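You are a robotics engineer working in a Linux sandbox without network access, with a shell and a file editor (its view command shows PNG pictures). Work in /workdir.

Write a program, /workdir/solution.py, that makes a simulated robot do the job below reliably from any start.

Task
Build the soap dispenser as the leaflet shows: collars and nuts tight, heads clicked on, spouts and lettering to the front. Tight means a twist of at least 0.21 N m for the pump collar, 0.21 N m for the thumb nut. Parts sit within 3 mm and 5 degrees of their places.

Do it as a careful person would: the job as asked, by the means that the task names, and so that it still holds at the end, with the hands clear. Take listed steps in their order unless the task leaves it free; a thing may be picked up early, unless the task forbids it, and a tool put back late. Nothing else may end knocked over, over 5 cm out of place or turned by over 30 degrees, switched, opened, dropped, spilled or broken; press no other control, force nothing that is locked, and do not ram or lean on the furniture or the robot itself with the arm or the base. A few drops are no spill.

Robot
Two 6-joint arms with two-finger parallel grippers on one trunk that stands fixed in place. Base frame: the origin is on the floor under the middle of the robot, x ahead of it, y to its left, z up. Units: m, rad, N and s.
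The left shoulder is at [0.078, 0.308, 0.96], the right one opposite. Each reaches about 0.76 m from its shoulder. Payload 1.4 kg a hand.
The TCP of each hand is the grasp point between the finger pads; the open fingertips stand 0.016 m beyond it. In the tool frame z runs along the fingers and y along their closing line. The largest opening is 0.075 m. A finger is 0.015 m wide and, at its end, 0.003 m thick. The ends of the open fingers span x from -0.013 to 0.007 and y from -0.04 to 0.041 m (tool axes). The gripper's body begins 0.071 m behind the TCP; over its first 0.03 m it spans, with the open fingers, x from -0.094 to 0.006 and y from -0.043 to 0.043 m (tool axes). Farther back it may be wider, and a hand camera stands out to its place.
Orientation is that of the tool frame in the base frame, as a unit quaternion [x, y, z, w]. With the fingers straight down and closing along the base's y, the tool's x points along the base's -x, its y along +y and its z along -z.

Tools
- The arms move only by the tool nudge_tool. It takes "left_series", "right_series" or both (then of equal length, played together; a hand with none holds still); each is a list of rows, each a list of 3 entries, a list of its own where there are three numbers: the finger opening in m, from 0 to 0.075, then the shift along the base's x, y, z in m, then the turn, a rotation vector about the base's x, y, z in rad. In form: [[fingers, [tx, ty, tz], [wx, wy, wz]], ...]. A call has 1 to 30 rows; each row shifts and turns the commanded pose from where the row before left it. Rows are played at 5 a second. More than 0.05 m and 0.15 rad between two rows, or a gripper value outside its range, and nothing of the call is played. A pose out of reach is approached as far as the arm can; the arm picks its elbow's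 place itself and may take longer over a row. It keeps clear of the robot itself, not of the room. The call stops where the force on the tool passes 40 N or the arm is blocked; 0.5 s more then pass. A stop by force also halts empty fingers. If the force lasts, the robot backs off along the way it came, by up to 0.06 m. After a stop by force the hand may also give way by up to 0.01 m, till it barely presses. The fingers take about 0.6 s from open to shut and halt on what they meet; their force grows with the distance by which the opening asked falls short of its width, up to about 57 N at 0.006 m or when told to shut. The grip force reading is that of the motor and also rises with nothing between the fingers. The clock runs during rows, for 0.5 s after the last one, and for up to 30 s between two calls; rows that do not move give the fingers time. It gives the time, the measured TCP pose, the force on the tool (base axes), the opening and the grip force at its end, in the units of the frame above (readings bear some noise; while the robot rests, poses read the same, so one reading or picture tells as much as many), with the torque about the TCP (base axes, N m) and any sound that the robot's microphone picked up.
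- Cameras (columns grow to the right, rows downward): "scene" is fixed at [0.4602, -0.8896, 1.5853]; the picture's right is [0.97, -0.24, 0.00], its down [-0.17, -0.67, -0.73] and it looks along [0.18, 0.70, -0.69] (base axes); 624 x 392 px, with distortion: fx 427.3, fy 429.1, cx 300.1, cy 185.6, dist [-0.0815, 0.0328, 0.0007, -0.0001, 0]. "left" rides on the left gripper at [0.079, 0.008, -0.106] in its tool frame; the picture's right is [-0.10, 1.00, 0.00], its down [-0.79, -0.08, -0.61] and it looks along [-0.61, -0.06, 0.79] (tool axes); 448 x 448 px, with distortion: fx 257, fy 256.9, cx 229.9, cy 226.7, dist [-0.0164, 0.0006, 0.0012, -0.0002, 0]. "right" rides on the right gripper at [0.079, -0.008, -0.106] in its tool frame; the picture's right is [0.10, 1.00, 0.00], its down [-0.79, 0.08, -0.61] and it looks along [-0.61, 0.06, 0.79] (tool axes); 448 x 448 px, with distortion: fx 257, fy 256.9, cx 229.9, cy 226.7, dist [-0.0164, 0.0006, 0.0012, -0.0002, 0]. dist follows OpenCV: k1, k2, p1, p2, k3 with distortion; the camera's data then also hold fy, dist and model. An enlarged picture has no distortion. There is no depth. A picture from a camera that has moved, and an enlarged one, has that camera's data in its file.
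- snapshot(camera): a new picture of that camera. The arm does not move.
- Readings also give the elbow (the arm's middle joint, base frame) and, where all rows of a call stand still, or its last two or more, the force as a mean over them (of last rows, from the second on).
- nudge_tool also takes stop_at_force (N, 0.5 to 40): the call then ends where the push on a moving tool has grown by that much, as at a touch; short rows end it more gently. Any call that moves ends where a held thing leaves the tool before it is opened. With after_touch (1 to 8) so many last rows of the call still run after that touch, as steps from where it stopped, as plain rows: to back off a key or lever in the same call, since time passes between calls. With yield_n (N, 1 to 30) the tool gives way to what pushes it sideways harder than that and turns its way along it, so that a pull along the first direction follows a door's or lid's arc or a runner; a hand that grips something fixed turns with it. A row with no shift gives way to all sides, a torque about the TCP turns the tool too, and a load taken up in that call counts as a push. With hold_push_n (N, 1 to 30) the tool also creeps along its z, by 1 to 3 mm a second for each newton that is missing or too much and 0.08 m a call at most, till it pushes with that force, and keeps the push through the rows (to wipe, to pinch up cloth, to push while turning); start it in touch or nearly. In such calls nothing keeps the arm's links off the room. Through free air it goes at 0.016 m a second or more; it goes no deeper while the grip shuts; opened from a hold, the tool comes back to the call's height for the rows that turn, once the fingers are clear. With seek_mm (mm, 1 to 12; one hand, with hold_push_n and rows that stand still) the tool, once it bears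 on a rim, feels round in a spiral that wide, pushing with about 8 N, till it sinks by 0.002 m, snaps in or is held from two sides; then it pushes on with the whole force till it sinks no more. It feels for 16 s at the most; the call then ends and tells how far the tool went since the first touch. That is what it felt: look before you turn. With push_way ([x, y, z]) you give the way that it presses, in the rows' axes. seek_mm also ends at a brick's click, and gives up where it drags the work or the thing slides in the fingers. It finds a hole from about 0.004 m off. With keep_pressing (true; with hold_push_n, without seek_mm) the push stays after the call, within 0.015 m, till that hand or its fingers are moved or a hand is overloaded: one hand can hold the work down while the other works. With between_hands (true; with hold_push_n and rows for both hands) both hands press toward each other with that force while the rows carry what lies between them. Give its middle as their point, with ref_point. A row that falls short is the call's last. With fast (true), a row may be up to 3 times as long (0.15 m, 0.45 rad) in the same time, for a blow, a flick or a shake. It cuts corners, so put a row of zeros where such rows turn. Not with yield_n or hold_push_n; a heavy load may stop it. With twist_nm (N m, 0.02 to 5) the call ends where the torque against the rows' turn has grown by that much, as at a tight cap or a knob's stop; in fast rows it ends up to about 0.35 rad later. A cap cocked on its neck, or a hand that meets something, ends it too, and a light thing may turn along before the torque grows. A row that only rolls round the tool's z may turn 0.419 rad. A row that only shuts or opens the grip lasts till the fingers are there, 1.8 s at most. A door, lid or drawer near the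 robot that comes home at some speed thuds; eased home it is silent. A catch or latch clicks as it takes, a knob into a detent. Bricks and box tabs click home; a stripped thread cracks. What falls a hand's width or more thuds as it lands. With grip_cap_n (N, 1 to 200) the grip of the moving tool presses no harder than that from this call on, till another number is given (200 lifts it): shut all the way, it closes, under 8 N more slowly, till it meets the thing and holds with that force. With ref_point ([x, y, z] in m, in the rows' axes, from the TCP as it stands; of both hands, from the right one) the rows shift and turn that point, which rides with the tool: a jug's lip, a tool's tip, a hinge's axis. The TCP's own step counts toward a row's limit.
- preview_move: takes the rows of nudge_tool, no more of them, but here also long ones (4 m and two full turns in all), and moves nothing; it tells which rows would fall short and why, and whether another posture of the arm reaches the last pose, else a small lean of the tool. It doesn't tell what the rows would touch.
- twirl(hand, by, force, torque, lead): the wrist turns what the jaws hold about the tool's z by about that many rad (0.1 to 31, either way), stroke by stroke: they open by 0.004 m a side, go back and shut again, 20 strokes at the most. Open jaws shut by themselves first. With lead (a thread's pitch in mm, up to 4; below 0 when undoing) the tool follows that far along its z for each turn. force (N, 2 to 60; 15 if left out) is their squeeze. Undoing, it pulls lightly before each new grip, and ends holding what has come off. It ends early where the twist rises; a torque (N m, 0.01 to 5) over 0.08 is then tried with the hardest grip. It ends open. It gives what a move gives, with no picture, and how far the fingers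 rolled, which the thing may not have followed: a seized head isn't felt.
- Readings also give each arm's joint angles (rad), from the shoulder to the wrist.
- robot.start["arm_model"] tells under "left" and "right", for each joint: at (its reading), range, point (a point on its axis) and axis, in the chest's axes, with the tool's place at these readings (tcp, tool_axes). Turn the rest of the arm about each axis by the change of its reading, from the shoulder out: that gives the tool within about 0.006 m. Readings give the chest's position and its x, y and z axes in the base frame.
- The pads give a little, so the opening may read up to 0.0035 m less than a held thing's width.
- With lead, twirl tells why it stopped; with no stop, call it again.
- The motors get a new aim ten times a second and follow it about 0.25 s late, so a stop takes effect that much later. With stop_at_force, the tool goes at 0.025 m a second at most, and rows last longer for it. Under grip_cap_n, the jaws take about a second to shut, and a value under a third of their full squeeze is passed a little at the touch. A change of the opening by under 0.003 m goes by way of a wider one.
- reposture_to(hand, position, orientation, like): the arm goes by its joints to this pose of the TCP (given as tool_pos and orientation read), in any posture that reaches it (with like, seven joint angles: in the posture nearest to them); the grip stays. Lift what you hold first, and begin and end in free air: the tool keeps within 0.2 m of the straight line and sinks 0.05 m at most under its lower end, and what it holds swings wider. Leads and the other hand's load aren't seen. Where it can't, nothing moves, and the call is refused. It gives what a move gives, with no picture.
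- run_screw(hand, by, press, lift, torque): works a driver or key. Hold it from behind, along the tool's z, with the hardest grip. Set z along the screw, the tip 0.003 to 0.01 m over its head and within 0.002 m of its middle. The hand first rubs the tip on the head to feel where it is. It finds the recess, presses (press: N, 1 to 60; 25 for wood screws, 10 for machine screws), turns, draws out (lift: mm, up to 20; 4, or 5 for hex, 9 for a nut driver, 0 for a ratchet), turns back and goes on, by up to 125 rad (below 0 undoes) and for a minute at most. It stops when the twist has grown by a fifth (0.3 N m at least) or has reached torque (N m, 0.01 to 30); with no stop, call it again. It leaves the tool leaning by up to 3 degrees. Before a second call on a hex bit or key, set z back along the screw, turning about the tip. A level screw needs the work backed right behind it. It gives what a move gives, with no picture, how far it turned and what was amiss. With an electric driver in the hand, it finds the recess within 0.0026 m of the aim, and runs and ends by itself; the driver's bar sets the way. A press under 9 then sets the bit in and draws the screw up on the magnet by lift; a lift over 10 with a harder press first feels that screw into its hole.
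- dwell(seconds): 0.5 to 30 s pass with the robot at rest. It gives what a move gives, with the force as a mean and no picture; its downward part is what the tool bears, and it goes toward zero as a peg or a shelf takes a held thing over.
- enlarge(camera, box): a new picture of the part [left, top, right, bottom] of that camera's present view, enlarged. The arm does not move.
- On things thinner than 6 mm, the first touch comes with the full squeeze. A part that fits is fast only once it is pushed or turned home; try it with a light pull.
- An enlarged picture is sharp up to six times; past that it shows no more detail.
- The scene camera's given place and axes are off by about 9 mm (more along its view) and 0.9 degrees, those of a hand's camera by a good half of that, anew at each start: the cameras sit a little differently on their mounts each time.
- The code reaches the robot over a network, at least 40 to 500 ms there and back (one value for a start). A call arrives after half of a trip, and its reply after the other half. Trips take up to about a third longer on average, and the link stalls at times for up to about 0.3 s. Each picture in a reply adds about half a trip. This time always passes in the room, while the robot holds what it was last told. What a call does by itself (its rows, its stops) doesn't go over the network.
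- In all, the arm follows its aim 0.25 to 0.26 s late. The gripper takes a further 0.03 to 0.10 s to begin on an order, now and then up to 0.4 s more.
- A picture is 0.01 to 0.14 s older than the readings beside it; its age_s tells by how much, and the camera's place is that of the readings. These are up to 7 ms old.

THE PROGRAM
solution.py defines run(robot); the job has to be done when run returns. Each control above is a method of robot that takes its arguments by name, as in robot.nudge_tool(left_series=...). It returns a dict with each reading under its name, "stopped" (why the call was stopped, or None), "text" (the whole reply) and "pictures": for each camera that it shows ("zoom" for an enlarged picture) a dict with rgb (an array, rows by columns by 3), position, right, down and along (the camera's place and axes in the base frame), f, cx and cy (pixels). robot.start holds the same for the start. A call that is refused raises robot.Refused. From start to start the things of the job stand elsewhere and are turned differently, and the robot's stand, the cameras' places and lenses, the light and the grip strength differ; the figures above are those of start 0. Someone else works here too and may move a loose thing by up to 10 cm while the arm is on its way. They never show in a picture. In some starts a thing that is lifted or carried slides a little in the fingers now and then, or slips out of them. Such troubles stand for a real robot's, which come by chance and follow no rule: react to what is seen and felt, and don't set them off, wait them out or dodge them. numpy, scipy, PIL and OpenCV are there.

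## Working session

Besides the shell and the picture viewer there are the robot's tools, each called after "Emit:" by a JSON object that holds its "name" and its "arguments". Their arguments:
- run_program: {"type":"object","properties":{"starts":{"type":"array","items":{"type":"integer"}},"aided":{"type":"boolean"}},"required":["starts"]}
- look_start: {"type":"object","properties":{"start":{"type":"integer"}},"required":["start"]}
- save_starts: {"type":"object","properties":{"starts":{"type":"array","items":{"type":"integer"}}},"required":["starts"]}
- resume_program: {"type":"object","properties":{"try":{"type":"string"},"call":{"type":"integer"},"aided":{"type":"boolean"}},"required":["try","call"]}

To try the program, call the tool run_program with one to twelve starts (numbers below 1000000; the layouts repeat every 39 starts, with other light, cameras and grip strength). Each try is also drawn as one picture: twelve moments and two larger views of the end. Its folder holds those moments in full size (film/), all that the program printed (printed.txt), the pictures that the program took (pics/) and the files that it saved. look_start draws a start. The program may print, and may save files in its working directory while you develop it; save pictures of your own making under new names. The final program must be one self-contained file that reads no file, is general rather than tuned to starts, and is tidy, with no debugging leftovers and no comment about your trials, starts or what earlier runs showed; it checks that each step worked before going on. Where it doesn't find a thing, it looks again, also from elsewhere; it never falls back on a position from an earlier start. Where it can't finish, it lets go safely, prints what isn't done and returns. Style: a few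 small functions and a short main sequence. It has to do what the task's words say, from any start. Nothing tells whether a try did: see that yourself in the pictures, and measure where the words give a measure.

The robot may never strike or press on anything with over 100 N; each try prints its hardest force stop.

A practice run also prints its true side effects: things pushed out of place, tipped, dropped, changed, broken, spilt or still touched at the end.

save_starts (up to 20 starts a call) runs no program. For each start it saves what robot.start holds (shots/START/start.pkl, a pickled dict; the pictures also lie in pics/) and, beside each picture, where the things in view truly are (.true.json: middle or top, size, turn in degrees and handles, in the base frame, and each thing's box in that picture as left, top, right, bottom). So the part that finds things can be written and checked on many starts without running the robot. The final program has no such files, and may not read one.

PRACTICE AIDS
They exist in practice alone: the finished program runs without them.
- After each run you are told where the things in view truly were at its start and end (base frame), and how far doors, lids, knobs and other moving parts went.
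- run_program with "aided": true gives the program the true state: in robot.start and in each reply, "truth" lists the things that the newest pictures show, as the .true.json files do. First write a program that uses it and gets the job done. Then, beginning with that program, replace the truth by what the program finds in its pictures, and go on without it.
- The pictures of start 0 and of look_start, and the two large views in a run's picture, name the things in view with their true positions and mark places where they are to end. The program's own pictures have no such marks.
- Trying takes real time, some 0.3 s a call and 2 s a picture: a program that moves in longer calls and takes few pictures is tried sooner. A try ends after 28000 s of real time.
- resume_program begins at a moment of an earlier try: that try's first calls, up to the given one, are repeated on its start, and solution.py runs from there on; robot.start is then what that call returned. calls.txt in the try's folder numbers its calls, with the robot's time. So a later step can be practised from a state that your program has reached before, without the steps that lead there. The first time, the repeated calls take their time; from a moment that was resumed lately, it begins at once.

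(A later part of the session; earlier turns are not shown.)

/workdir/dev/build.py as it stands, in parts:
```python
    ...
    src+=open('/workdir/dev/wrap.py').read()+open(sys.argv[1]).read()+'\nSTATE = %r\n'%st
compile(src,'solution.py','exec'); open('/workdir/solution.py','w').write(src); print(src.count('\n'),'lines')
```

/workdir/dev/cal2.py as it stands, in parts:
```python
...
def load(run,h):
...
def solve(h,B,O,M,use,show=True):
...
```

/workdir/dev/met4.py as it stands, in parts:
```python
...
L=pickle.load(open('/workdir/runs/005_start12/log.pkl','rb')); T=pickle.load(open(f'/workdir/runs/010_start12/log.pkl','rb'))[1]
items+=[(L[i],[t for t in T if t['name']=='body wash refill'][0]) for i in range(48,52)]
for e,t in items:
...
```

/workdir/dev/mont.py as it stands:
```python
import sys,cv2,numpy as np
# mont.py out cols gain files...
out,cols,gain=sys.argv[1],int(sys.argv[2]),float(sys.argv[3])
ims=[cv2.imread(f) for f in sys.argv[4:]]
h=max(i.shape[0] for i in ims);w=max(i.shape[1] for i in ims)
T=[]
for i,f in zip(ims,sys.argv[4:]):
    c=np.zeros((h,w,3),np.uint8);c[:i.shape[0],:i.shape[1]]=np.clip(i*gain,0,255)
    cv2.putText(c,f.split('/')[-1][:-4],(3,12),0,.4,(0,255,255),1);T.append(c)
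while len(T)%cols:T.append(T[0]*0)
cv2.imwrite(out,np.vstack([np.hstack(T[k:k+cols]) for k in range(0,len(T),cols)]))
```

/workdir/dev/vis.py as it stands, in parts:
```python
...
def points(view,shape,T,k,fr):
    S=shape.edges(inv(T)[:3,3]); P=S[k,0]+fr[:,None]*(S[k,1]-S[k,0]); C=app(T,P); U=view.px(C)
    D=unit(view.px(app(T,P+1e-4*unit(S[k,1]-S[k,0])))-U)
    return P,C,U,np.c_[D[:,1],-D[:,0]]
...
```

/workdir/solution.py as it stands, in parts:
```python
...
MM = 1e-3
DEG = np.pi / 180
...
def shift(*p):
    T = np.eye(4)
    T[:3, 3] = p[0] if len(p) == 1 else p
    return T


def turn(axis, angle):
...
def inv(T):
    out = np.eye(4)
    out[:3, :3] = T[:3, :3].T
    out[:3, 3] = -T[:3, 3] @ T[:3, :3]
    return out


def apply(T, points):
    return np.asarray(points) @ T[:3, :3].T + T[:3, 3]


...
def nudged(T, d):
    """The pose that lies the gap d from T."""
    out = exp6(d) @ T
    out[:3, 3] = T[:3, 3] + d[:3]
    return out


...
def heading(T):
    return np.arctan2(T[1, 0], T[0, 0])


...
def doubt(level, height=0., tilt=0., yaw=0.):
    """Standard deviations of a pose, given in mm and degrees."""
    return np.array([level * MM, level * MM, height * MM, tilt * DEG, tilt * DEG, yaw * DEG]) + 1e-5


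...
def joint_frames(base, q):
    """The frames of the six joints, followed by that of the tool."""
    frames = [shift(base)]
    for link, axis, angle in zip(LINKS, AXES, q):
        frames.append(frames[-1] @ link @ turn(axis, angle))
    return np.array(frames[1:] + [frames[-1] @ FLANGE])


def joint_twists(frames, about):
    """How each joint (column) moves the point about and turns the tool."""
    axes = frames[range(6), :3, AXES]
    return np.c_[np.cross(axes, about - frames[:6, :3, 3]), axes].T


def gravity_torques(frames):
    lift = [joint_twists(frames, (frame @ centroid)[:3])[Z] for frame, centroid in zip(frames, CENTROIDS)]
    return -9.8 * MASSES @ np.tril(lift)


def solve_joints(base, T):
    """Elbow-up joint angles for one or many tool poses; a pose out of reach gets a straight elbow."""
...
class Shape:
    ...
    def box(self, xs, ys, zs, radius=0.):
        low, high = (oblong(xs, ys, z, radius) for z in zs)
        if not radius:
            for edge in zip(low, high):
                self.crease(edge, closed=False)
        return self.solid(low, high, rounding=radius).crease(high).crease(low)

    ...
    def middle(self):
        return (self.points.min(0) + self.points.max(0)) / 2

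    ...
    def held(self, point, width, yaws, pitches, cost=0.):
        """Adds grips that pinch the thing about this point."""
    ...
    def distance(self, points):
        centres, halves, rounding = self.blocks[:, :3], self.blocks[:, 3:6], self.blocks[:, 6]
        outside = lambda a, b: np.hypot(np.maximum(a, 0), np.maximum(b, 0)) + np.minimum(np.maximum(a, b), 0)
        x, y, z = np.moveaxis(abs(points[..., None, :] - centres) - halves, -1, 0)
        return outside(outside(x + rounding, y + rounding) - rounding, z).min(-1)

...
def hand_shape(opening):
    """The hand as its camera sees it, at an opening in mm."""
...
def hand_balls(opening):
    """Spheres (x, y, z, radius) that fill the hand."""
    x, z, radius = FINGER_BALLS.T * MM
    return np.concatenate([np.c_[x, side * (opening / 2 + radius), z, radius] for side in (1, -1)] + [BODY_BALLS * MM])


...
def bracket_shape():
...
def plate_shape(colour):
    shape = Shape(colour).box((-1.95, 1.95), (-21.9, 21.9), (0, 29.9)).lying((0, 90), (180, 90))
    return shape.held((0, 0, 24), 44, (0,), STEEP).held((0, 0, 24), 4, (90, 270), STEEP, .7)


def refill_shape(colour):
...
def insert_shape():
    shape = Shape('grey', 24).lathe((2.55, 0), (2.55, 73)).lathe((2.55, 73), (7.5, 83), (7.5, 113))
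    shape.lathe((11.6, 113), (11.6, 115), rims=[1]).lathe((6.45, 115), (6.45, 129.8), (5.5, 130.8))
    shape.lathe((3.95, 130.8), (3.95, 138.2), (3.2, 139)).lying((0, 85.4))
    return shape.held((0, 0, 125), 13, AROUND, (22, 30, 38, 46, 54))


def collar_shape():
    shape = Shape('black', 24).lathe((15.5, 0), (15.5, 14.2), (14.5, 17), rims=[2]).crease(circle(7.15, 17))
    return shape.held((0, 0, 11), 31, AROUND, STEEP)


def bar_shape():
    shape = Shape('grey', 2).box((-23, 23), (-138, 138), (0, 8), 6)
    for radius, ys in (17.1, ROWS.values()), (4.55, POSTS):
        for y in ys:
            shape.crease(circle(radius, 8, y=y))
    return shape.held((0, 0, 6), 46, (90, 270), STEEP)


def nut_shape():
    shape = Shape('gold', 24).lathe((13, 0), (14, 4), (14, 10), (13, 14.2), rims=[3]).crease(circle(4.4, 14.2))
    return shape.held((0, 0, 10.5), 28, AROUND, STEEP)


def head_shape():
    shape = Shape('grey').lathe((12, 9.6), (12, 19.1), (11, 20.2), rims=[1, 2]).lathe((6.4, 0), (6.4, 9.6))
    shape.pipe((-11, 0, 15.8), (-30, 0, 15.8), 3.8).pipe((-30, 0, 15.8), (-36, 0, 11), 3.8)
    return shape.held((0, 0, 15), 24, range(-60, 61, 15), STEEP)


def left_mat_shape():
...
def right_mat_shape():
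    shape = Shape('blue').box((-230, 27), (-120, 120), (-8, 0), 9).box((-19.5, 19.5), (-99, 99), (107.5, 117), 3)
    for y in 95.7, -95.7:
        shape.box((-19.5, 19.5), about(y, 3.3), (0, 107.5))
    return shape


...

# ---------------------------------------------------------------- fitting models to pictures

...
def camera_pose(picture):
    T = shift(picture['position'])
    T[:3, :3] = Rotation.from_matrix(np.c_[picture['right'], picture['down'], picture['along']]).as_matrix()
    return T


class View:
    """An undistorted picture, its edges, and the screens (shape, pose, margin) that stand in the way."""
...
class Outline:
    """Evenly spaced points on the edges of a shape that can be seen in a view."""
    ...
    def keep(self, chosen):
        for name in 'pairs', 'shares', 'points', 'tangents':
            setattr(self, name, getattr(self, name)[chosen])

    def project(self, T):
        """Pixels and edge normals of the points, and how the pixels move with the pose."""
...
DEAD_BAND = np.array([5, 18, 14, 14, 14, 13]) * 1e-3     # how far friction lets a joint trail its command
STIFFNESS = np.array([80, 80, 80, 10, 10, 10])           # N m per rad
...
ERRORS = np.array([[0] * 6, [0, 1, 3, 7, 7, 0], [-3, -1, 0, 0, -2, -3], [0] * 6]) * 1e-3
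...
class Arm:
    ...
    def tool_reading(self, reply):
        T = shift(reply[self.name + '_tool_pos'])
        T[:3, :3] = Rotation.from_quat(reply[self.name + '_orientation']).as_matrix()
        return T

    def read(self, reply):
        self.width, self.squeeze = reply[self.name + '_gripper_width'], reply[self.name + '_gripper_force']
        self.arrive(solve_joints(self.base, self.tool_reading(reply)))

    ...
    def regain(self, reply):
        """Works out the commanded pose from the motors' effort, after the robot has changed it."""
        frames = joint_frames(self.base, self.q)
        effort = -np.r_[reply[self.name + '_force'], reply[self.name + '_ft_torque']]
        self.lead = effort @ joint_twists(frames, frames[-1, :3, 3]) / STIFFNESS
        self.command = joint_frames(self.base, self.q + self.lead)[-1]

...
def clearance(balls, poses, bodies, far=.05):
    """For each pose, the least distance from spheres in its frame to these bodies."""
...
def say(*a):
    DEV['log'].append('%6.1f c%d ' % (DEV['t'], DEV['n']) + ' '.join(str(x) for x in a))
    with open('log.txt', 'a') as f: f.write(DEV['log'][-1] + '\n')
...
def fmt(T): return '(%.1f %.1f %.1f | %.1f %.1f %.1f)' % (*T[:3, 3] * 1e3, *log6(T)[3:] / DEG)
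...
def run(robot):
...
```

```bash
cd /workdir; cat > dev/mock.py <<'E'
"""python3 dev/mock.py LAYOUT [seed]: runs solution.py against a kinematic stand-in (no contacts)."""
import sys,os,json,pickle
lay=int(sys.argv[1]); out='/workdir/dev/mock%d'%lay; os.system(f'rm -rf {out}; mkdir -p {out}'); os.chdir(out)
exec(compile(open('/workdir/solution.py').read(),'solution.py','exec'))
rng=np.random.default_rng(int(sys.argv[2]) if len(sys.argv)>2 else lay)
RGB={'green':(50,130,70),'purple':(120,85,160),'orange':(190,110,25),'gold':(170,150,50),'blue':(70,110,140),'grey':(170,170,170),'black':(18,18,18),None:(30,30,30)}
class Mock:
    class Refused(Exception): pass
    def __init__(s):
        s.start=pickle.load(open(f'/workdir/shots/{lay%20}/start.pkl','rb')); T={}
        for c in('scene','left','right'):
            for t in json.load(open(f'/workdir/shots/{lay%20}/pics/000_{c}.true.json'))['things']: T[t['name'],tuple(t['centre'])]=t
        g=lambda n:sorted([t for t in T.values() if n in t['name']],key=lambda t:t['centre'][1]); P=lambda t,z:shift(*t['centre'][:2],z)@turn(Z,(t['yaw']+90)*DEG)
        R=P(g('insert')[1],.758); L=P(g('lock')[0],.758); s.things=[['rmat',right_mat_shape(),R],['lmat',left_mat_shape(),L],['bracket',bracket_shape(),P(g('bracket')[0],.75)@shift(.006,0,0)],['bar',bar_shape(),L@shift(0,0,.008)]]
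        for k,c in zip((1,0,-1),('orange','green','purple')):
            s.things+=[['plate '+c,plate_shape(c),L@shift(.075,.09*k,0)],['insert',insert_shape(),R@shift(0,.062*k,.004)],['collar',collar_shape(),R@shift(-.067,.07*k,0)],['head',head_shape(),R@shift(-.125,.07*k,0)]]
            if k: s.things.append(['nut',nut_shape(),R@shift(-.2,.035*k,0)])
            t=g({'green':'shampoo','purple':'conditioner','orange':'body wash'}[c]+' refill')[0]; sh=refill_shape(c)
            if t['tilt']>45 or lay>=20 and rng.random()<.6:
                p=P(t,.75 if t['tilt']>45 else t['centre'][2]-.062)@(turn(Z,rng.uniform(0,7)) if lay>=20 else np.eye(4))@sh.rests[2 if t['centre'][2]>.773 else 1]
            else: p=P(t,t['centre'][2]-.062)
            s.things.append(['refill '+c,sh,p])
        s.t=0; s.A={}
        for n,y in(('left',.3),('right',-.3)):
            a=s.A[n]=type('A',(),{})(); a.base=np.array([.06,y,.96]); a.cmd=shift(s.start[n+'_tool_pos']); a.cmd[:3,:3]=Rotation.from_quat(s.start[n+'_orientation']).as_matrix()
            a.q=solve_joints(a.base,a.cmd); a.off=rng.normal(0,.025,6); a.mount=inv(a.cmd)@camera_pose(s.start['pictures'][n]); a.true=nudged(a.mount,rng.normal(0,1,6)*doubt(4,4,.3,.3)); a.w=.075; a.held=None; a.band=DEAD_BAND*rng.uniform(.85,1.15,6); a.way=np.zeros(6)
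    def tool(s,a): return joint_frames(a.base,a.q+a.off+(ERRORS[1]*gravity_torques(joint_frames(a.base,a.q)))+ERRORS[2]*a.way)[-1]
    def reply(s,**k):
        r=dict(time=s.t,stopped=None,text='',pictures={}); r.update(k)
        for n,a in s.A.items():
            F=joint_frames(a.base,a.q); T=F[-1]; w=-np.linalg.solve(joint_twists(F,T[:3,3]).T,STIFFNESS*(solve_joints(a.base,a.cmd)-a.q))
            r.update({n+'_tool_pos':T[:3,3],n+'_orientation':Rotation.from_matrix(T[:3,:3]).as_quat(),n+'_gripper_width':a.w,n+'_gripper_force':57*bool(a.held),n+'_force':w[:3],n+'_ft_torque':w[3:]})
        return r
    def nudge_tool(s,left_series=None,right_series=None,**k):
        for n,rows in(('left',left_series),('right',right_series)):
            a=s.A[n]; hit={}
            for w,d,r in rows or ():
                assert 0<=w<=.075 and np.linalg.norm(d)<.0501*(3 if k.get('fast') else 1) and len(rows)<=30
                a.cmd=nudged(a.cmd,np.r_[d,r]); c=solve_joints(a.base,a.cmd); q=np.clip(a.q,c-a.band,c+a.band); a.way=np.where(q!=a.q,np.sign(q-a.q),a.way); a.q=q; s.t+=.2; T=s.tool(a)
                if a.held and w>a.w: s.drop(a.held[0]); a.held=None
                if a.held: a.held[0][2]=T@a.held[1]; continue
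                for th in s.things[2:] if w<a.w else ():
                    p=apply(inv(T)@th[2],np.r_[th[1].cloud,th[1].points]); p=p[(abs(p[:,0]+3)<11)&(p[:,2]<16)&(p[:,2]>-8)&(abs(p[:,1])<a.w/2+.001)] if 0 else p[(abs(p[:,0]+.003)<.011)&(p[:,2]<.016)&(p[:,2]>-.008)&(abs(p[:,1])<a.w/2+.001)]
                    if len(p) and np.ptp(p[:,1])>w:
                        w=np.ptp(p[:,1]); a.held=th,shift(0,-(p[:,1].max()+p[:,1].min())/2,0)@inv(T)@th[2]; th[2]=T@a.held[1]; break
                a.w=w
                for th in s.things:
                    c=clearance(hand_balls(a.w),T[None],[th[1:]])[0]
                    if c<-.002 and not(a.held and a.held[0] is th): hit[th[0]]=min(hit.get(th[0],0),c)
            if hit: say('MOCK HIT',hit)
        s.t+=.8; return s.reply()
    def drop(s,th):
        say('MOCK released',th[0],fmt(inv(s.things[2][2])@th[2]),'world',fmt(th[2]))
        low=apply(th[2],th[1].points)[:,2].min()
        if low<.775 and s.things[2][1].distance(apply(inv(s.things[2][2])@th[2],th[1].middle()[None]*[1,1,0]))[0]>.003 or th[0]=='bracket':
            rest=max((r@u for r in th[1].rests for u in th[1].turns),key=lambda r:r[2,:3]@th[2][2,:3]); c=apply(th[2],th[1].middle()); on=any(m[1].distance(apply(inv(m[2]),np.r_[c[:2],.755][None]))[0]<0 for m in s.things[:2])
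            T=turn(Z,heading(th[2]@inv(rest)))@rest; T[:2,3]+=(c-apply(T,th[1].middle()))[:2]; T[2,3]+=.75+.008*on; th[2]=T
    def enlarge(s,camera,box):
        a=s.A[camera]; L=s.start['pictures'][camera]; k=448/(box[2]-box[0]); f=L['f']*k; c=(np.array([L['cx'],L['cy']])-box[:2])*k; C=inv(s.tool(a)@a.true); im=np.zeros((896,896,3),np.uint8); im[:]=(110,90,65); items=[]
        px=lambda P:np.round(((P[:,:2]/np.maximum(P[:,2:],.01)*f+c)*2+.5)*16).clip(-1e6,1e6).astype(np.int32)
        allt=[th[1:] for th in s.things]+[(hand_shape(round(b.w/MM)),s.tool(b)) for b in s.A.values()]; v=View(dict(f=f,cx=c[0],cy=c[1],rgb=im[:448,:448]))
        for i,(sh,T) in enumerate(allt):
            for j,(ids,_,_) in enumerate(sh.solids):
                P=apply(C@T,sh.points[ids])
                if P[:,2].min()>.01: items.append((9 if i<2 and j==0 else 8 if i==2 and j==0 else np.linalg.norm(P.mean(0)),P,np.array(RGB[sh.colour])*(1-.09*(j%3))))
        for _,P,col in sorted(items,key=lambda e:-e[0]): cv2.fillConvexPoly(im,cv2.convexHull(px(P)),col.tolist(),8,4)
        v.screens=[(sh,C@T,0) for sh,T in allt]
        for sh,T in allt[:-2]:
            o=Outline(v,sh,C@T,1.)
            if len(o.points):
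                u=px(apply(C@T,o.points))//16; u=u[((u>0)&(u<894)).all(1)]; keep=np.zeros((896,896),np.uint8); keep[u[:,1],u[:,0]]=1; sh.tmp=keep
                # a one-sided shade inside the creases
                cre=np.isin(o.pairs[:,0],sh.creases[:,0]); U,N,_=o.project(C@T)
                for d in(.25,.75,1.25,1.75,2.25,2.75,3.25):
                    u=np.round((U[cre]-N[cre]*d)*2+.5).astype(int).clip(0,895); im[u[:,1],u[:,0]]=np.array(RGB[sh.colour])*(.62+.1*d)+(25-7*d)*(sh.colour=='black')
        im=np.clip(cv2.resize(im,(448,448),interpolation=cv2.INTER_AREA)+rng.normal(0,1.5,(448,448,3)),0,255).astype(np.uint8); R=joint_frames(a.base,a.q)[-1]@a.mount; s.t+=.5
        return s.reply(pictures={'zoom':dict(rgb=im,f=f,cx=c[0],cy=c[1],position=R[:3,3],right=R[:3,0],down=R[:3,1],along=R[:3,2])},truth=[dict(name=t[0],centre=apply(t[2],t[1].middle()),tilt=0) for t in s.things])
mock=Mock(); run(mock)
E
time python3 dev/mock.py 12; cut -c1-200 dev/mock12/log.txt | head -90
```

```text
y", line 1218, in survey
  File "solution.py", line 1292, in g
  File "solution.py", line 1154, in comb
  File "solution.py", line 1137, in spot
  File "solution.py", line 1267, in discover
  File "solution.py", line 998, in discover
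ValueError: cannot reshape array of size 0 into shape (0,newaxis)

t 90 calls 59 real 168
   5.8 c2 calibrate left left mat 
   7.3 c4  fingers left True sc 0.72 tint 1.00 n 204 sur 2.8 (-2.21 -5.49 -1.95 | 0.25 0.10 0.07)
   8.8 c6  fingers left True sc 0.72 tint 1.00 n 171 sur 0.7 (-2.51 -5.42 -1.81 | 0.28 0.17 0.09)
   8.8 c6 comb 
  11.5 c8  discover l left mat sc 0.33 tint 0.77 n 458 sur 8.3 (219.8 200.2 767.4 | -2.8 -3.5 1.2) truth [-78.4 -18.7   0. ] tilt 0 3.7s
  12.0 c9  discover l left mat none   2.5s
  15.1 c11  discover l left mat sc 0.35 tint 0.87 n 330 sur 9.6 (449.6 219.4 723.0 | -2.1 5.6 2.0) truth [117.5  -6.8   0. ] tilt 0 2.7s
  15.6 c12  discover l left mat none   4.1s
  19.3 c14  discover l left mat sc 0.31 tint 0.99 n 376 sur 1.3 (341.5 173.0 750.1 | 0.6 -1.1 2.9) truth [ 37.5 -45.2   0. ] tilt 0 3.8s
  19.8 c15  discover l left mat sc 0.29 tint 1.00 n 579 sur 2.5 (342.5 203.3 758.8 | -0.2 2.6 2.5) truth [ 37.3 -19.4   0. ] tilt 0 3.7s
  23.1 c17  fit l left mat BAD sc 0.18 tint 0.71 n 1198 sur 11.2 moved (0.00 0.00 0.00 | 0.00 0.00 0.00) truth [ 61.2 -15.   -0. ] tilt 0 0.4s
  27.2 c19  fit l left mat BAD sc 0.14 tint 0.86 n 1091 sur 9.9 moved (0.00 0.00 0.00 | 0.00 0.00 0.00) truth [ 61.2 -15.   -0. ] tilt 0 0.3s
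  30.5 c21  fit l left mat OK sc 0.26 tint 0.84 n 1095 sur 11.7 moved (-7.30 -2.72 2.10 | -1.01 0.83 0.24) truth [ 62.7 -13.1  -0.3] tilt 0 0.4s
  35.4 c23  fit l left mat BAD sc 0.15 tint 0.86 n 1162 sur 5.4 moved (0.00 0.00 0.00 | 0.00 0.00 0.00) truth [ 62.7 -13.1  -0.3] tilt 0 0.3s
  38.7 c25  fit l left mat BAD sc 0.12 tint 0.34 n 1146 sur 7.5 moved (0.00 0.00 0.00 | 0.00 0.00 0.00) truth [ 62.7 -13.1  -0.3] tilt 0 0.3s
  38.7 c25 calibrate right right mat 
  40.2 c27  fingers right True sc 0.69 tint 1.00 n 213 sur 2.8 (-1.92 -1.86 -2.80 | -0.08 0.27 -0.23)
  41.7 c29  fingers right True sc 0.71 tint 1.00 n 171 sur 1.1 (-2.24 -1.97 -2.54 | -0.10 0.34 -0.30)
  41.7 c29 comb 
  46.8 c32  discover r right mat sc 0.47 tint 0.93 n 517 sur 1.6 (499.4 -378.8 770.8 | 0.6 -1.4 0.2) truth [12. -2.  0.] tilt 0 3.6s
  47.3 c33  discover r right mat sc 0.49 tint 0.95 n 915 sur 1.1 (499.6 -378.8 770.3 | 0.6 -1.3 0.2) truth [9.2 1.6 0. ] tilt 0 4.2s
  50.2 c35  fit r right mat OK sc 0.49 tint 0.94 n 1246 sur 0.2 moved (-0.35 0.30 -0.78 | -0.12 0.10 -0.05) truth [0.  3.2 0.1] tilt 0 0.4s
  54.3 c37  fit r right mat OK sc 0.43 tint 0.95 n 1152 sur 0.4 moved (0.05 1.61 -0.51 | 0.22 0.00 0.03) truth [-0.3  3.3  0.1] tilt 0 0.4s
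  57.6 c39  fit r right mat OK sc 0.49 tint 0.93 n 961 sur 0.1 moved (0.13 -0.18 -0.06 | 0.01 0.02 -0.02) truth [0.  3.1 0. ] tilt 0 0.4s
  62.5 c41  fit r right mat OK sc 0.42 tint 0.89 n 1118 sur 1.4 moved (1.05 -1.14 0.23 | 0.03 -0.15 -0.05) truth [-0.2  2.6 -0.1] tilt 0 0.4s
  65.8 c43  fit r right mat OK sc 0.49 tint 0.93 n 1109 sur 0.2 moved (-0.23 -0.27 -0.23 | -0.04 0.05 0.05) truth [-0.3  2.6 -0.1] tilt 0 0.4s
  65.8 c43 take_stock right right mat 
  69.1 c45  fit r right mat OK sc 0.51 tint 0.95 n 674 sur 0.4 moved (-0.82 -0.11 -0.34 | -0.03 0.08 -0.04) truth [-0.5  2.8  0. ] tilt 0 0.2s
  69.1 c45  discover r insert 1 sc 0.61 tint 1.00 n 36 sur 0.4 (497.7 -319.2 758.1 | 0.1 0.0 -4.1) truth [-0.9  3.6 -4. ] tilt 0 3.9s
  69.1 c45  discover r insert 2 sc 0.52 tint 1.00 n 52 sur 1.3 (500.0 -382.5 758.2 | 0.0 0.1 0.0) truth [-1.6  2.6 -4. ] tilt 0 3.6s
  69.1 c45  discover r insert 3 sc 0.46 tint 1.00 n 77 sur 0.2 (494.4 -381.8 762.0 | -0.0 -0.8 0.4) truth [-0.5  3.2 -0. ] tilt 0 3.3s
  69.1 c45  discover r collar 1 sc 0.42 tint 1.00 n 51 sur 0.2 (428.1 -382.2 758.1 | 0.0 0.0 1.6) truth [1.8 2.3 0. ] tilt 0 0.6s
  69.1 c45  discover r collar 2 sc 0.41 tint 1.00 n 50 sur 0.2 (428.0 -452.7 758.1 | 0.0 0.0 -0.1) truth [1.7 1.3 0. ] tilt 0 0.4s
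  69.1 c45  discover r collar 3 sc 0.41 tint 1.00 n 54 sur 0.2 (427.4 -312.6 758.1 | 0.0 0.0 -0.9) truth [-2.2  2.1  0. ] tilt 0 0.4s
  69.1 c45  discover r nut 1 sc 0.62 tint 1.00 n 45 sur 1.6 (294.6 -348.3 758.2 | 0.0 0.0 -2.8) truth [1.9 1.8 0. ] tilt 0 0.7s
  69.1 c45  discover r nut 2 sc 0.55 tint 1.00 n 71 sur 0.4 (295.3 -417.5 758.3 | 0.0 0.1 -0.5) truth [0.4 3.8 0. ] tilt 0 0.6s
  69.1 c45  discover r head 1 sc 0.43 tint 1.00 n 93 sur 0.2 (369.9 -381.9 758.0 | 0.0 0.0 0.3) truth [-1.2  2.8  0. ] tilt 0 1.6s
  69.1 c45  discover r head 2 sc 0.43 tint 1.00 n 90 sur 0.1 (370.4 -451.7 758.0 | 0.0 0.0 0.7) truth [-0.4  3.3  0. ] tilt 0 1.5s
  69.1 c45  discover r head 3 sc 0.42 tint 1.00 n 97 sur 0.1 (369.3 -312.4 758.0 | -0.0 0.0 0.2) truth [-1.1  3.   0. ] tilt 0 1.5s
  69.1 c45 comb 
  72.6 c47  discover r bracket sc 0.32 tint 1.00 n 626 sur 1.1 (447.7 -88.7 750.3 | -0.1 0.2 -3.7) truth [2.9 1.3 0. ] tilt 0 13.0s
  73.1 c48  discover r bracket sc 0.34 tint 1.00 n 1277 sur 0.3 (448.0 -88.6 749.5 | 0.0 0.1 -3.6) truth [-3.   1.4  0. ] tilt 0 19.4s
  75.6 c50  fit r bracket OK sc 0.34 tint 1.00 n 1365 sur 0.2 moved (-0.53 0.09 -0.01 | 0.01 0.03 0.03) truth [-1.5  3.1 -0. ] tilt 0 0.6s
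  82.3 c53  fit l bracket BAD sc 0.11 tint 0.81 n 1272 sur 15.6 moved (0.00 0.00 0.00 | 0.00 0.00 0.00) truth [-1.5  3.1 -0. ] tilt 0 0.6s
  82.3 c53 take_stock left left mat 
  85.8 c55  fit l left mat BAD sc 0.17 tint 0.89 n 945 sur 13.5 moved (0.00 0.00 0.00 | 0.00 0.00 0.00) truth [ 62.7 -13.1  -0.3] tilt 0 0.4s
  85.8 c55  discover l green plate sc 0.52 tint 1.00 n 23 sur 0.2 (452.0 206.2 760.0 | 2.0 -90.0 2.0) truth [ 59.3 -20.7 -13. ] tilt 0 1.4s
  85.8 c55  discover l purple plate sc 0.32 tint 1.00 n 85 sur 1.8 (429.9 105.0 760.1 | -0.1 0.5 176.8) truth [ 53.5 -33.    0. ] tilt 0 1.6s
  85.8 c55  discover l orange plate sc 0.56 tint 1.00 n 29 sur 2.5 (444.8 302.9 760.1 | 2.2 -90.0 2.1) truth [ 50.9  -8.5 -13. ] tilt 0 1.4s
  85.8 c55  discover l lock bar 1 sc 0.27 tint 1.00 n 356 sur 0.8 (345.6 188.4 757.0 | 0.1 -0.1 2.2)  3.1s
  85.8 c55 comb 
  88.5 c57  discover l green refill sc 0.41 tint 1.00 n 46 sur 0.8 (651.5 128.9 772.0 | -64.7 72.0 64.5) truth [ 79.  -23.4  -3. ] tilt 0 2.1s
  89.0 c58  discover l green refill sc 0.39 tint 1.00 n 213 sur 2.3 (649.8 129.2 773.7 | 7.9 124.5 122.8) truth [ 68.3 -24.    0. ] tilt 0 26.7s
  89.0 c58  discover l purple refill sc 0.47 tint 1.00 n 39 sur 0.6 (594.3 310.0 771.1 | 20.3 88.3 -20.3) truth [60.1  4.3  0. ] tilt 0 1.9s
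  89.5 c59  discover l purple refill sc 0.37 tint 1.00 n 185 sur 0.7 (594.3 310.0 771.3 | 20.7 88.0 -20.6) truth [63.7  2.1  0. ] tilt 0 28.3s
  89.5 c59 Traceback (most recent call last):
  File "solution.py", line 1302, in run
  File "solution.py", line 1311, in dev_main
  File "solution.py", line 1218, in survey
  File "solution.py", line 1292, in g
  File "solution.py", line 1154, in comb
  File "solution.py", line 1137, in spot
  File "solution.py", line 1267, in discover
  File "solution.py", line 998, in discover
ValueError: cannot reshape array of size 0 into shape (0,newaxis)

  89.5 c59 CHECKPOINT end
real	2m49.030s
user	2m50.695s
sys	0m1.940s
```

```bash
cd /workdir; python3 dev/mont.py dev/v.png 4 1 dev/mock12/v00{08,11,14,15,17,21,45,48}.jpg
```

```text
(no output)
```

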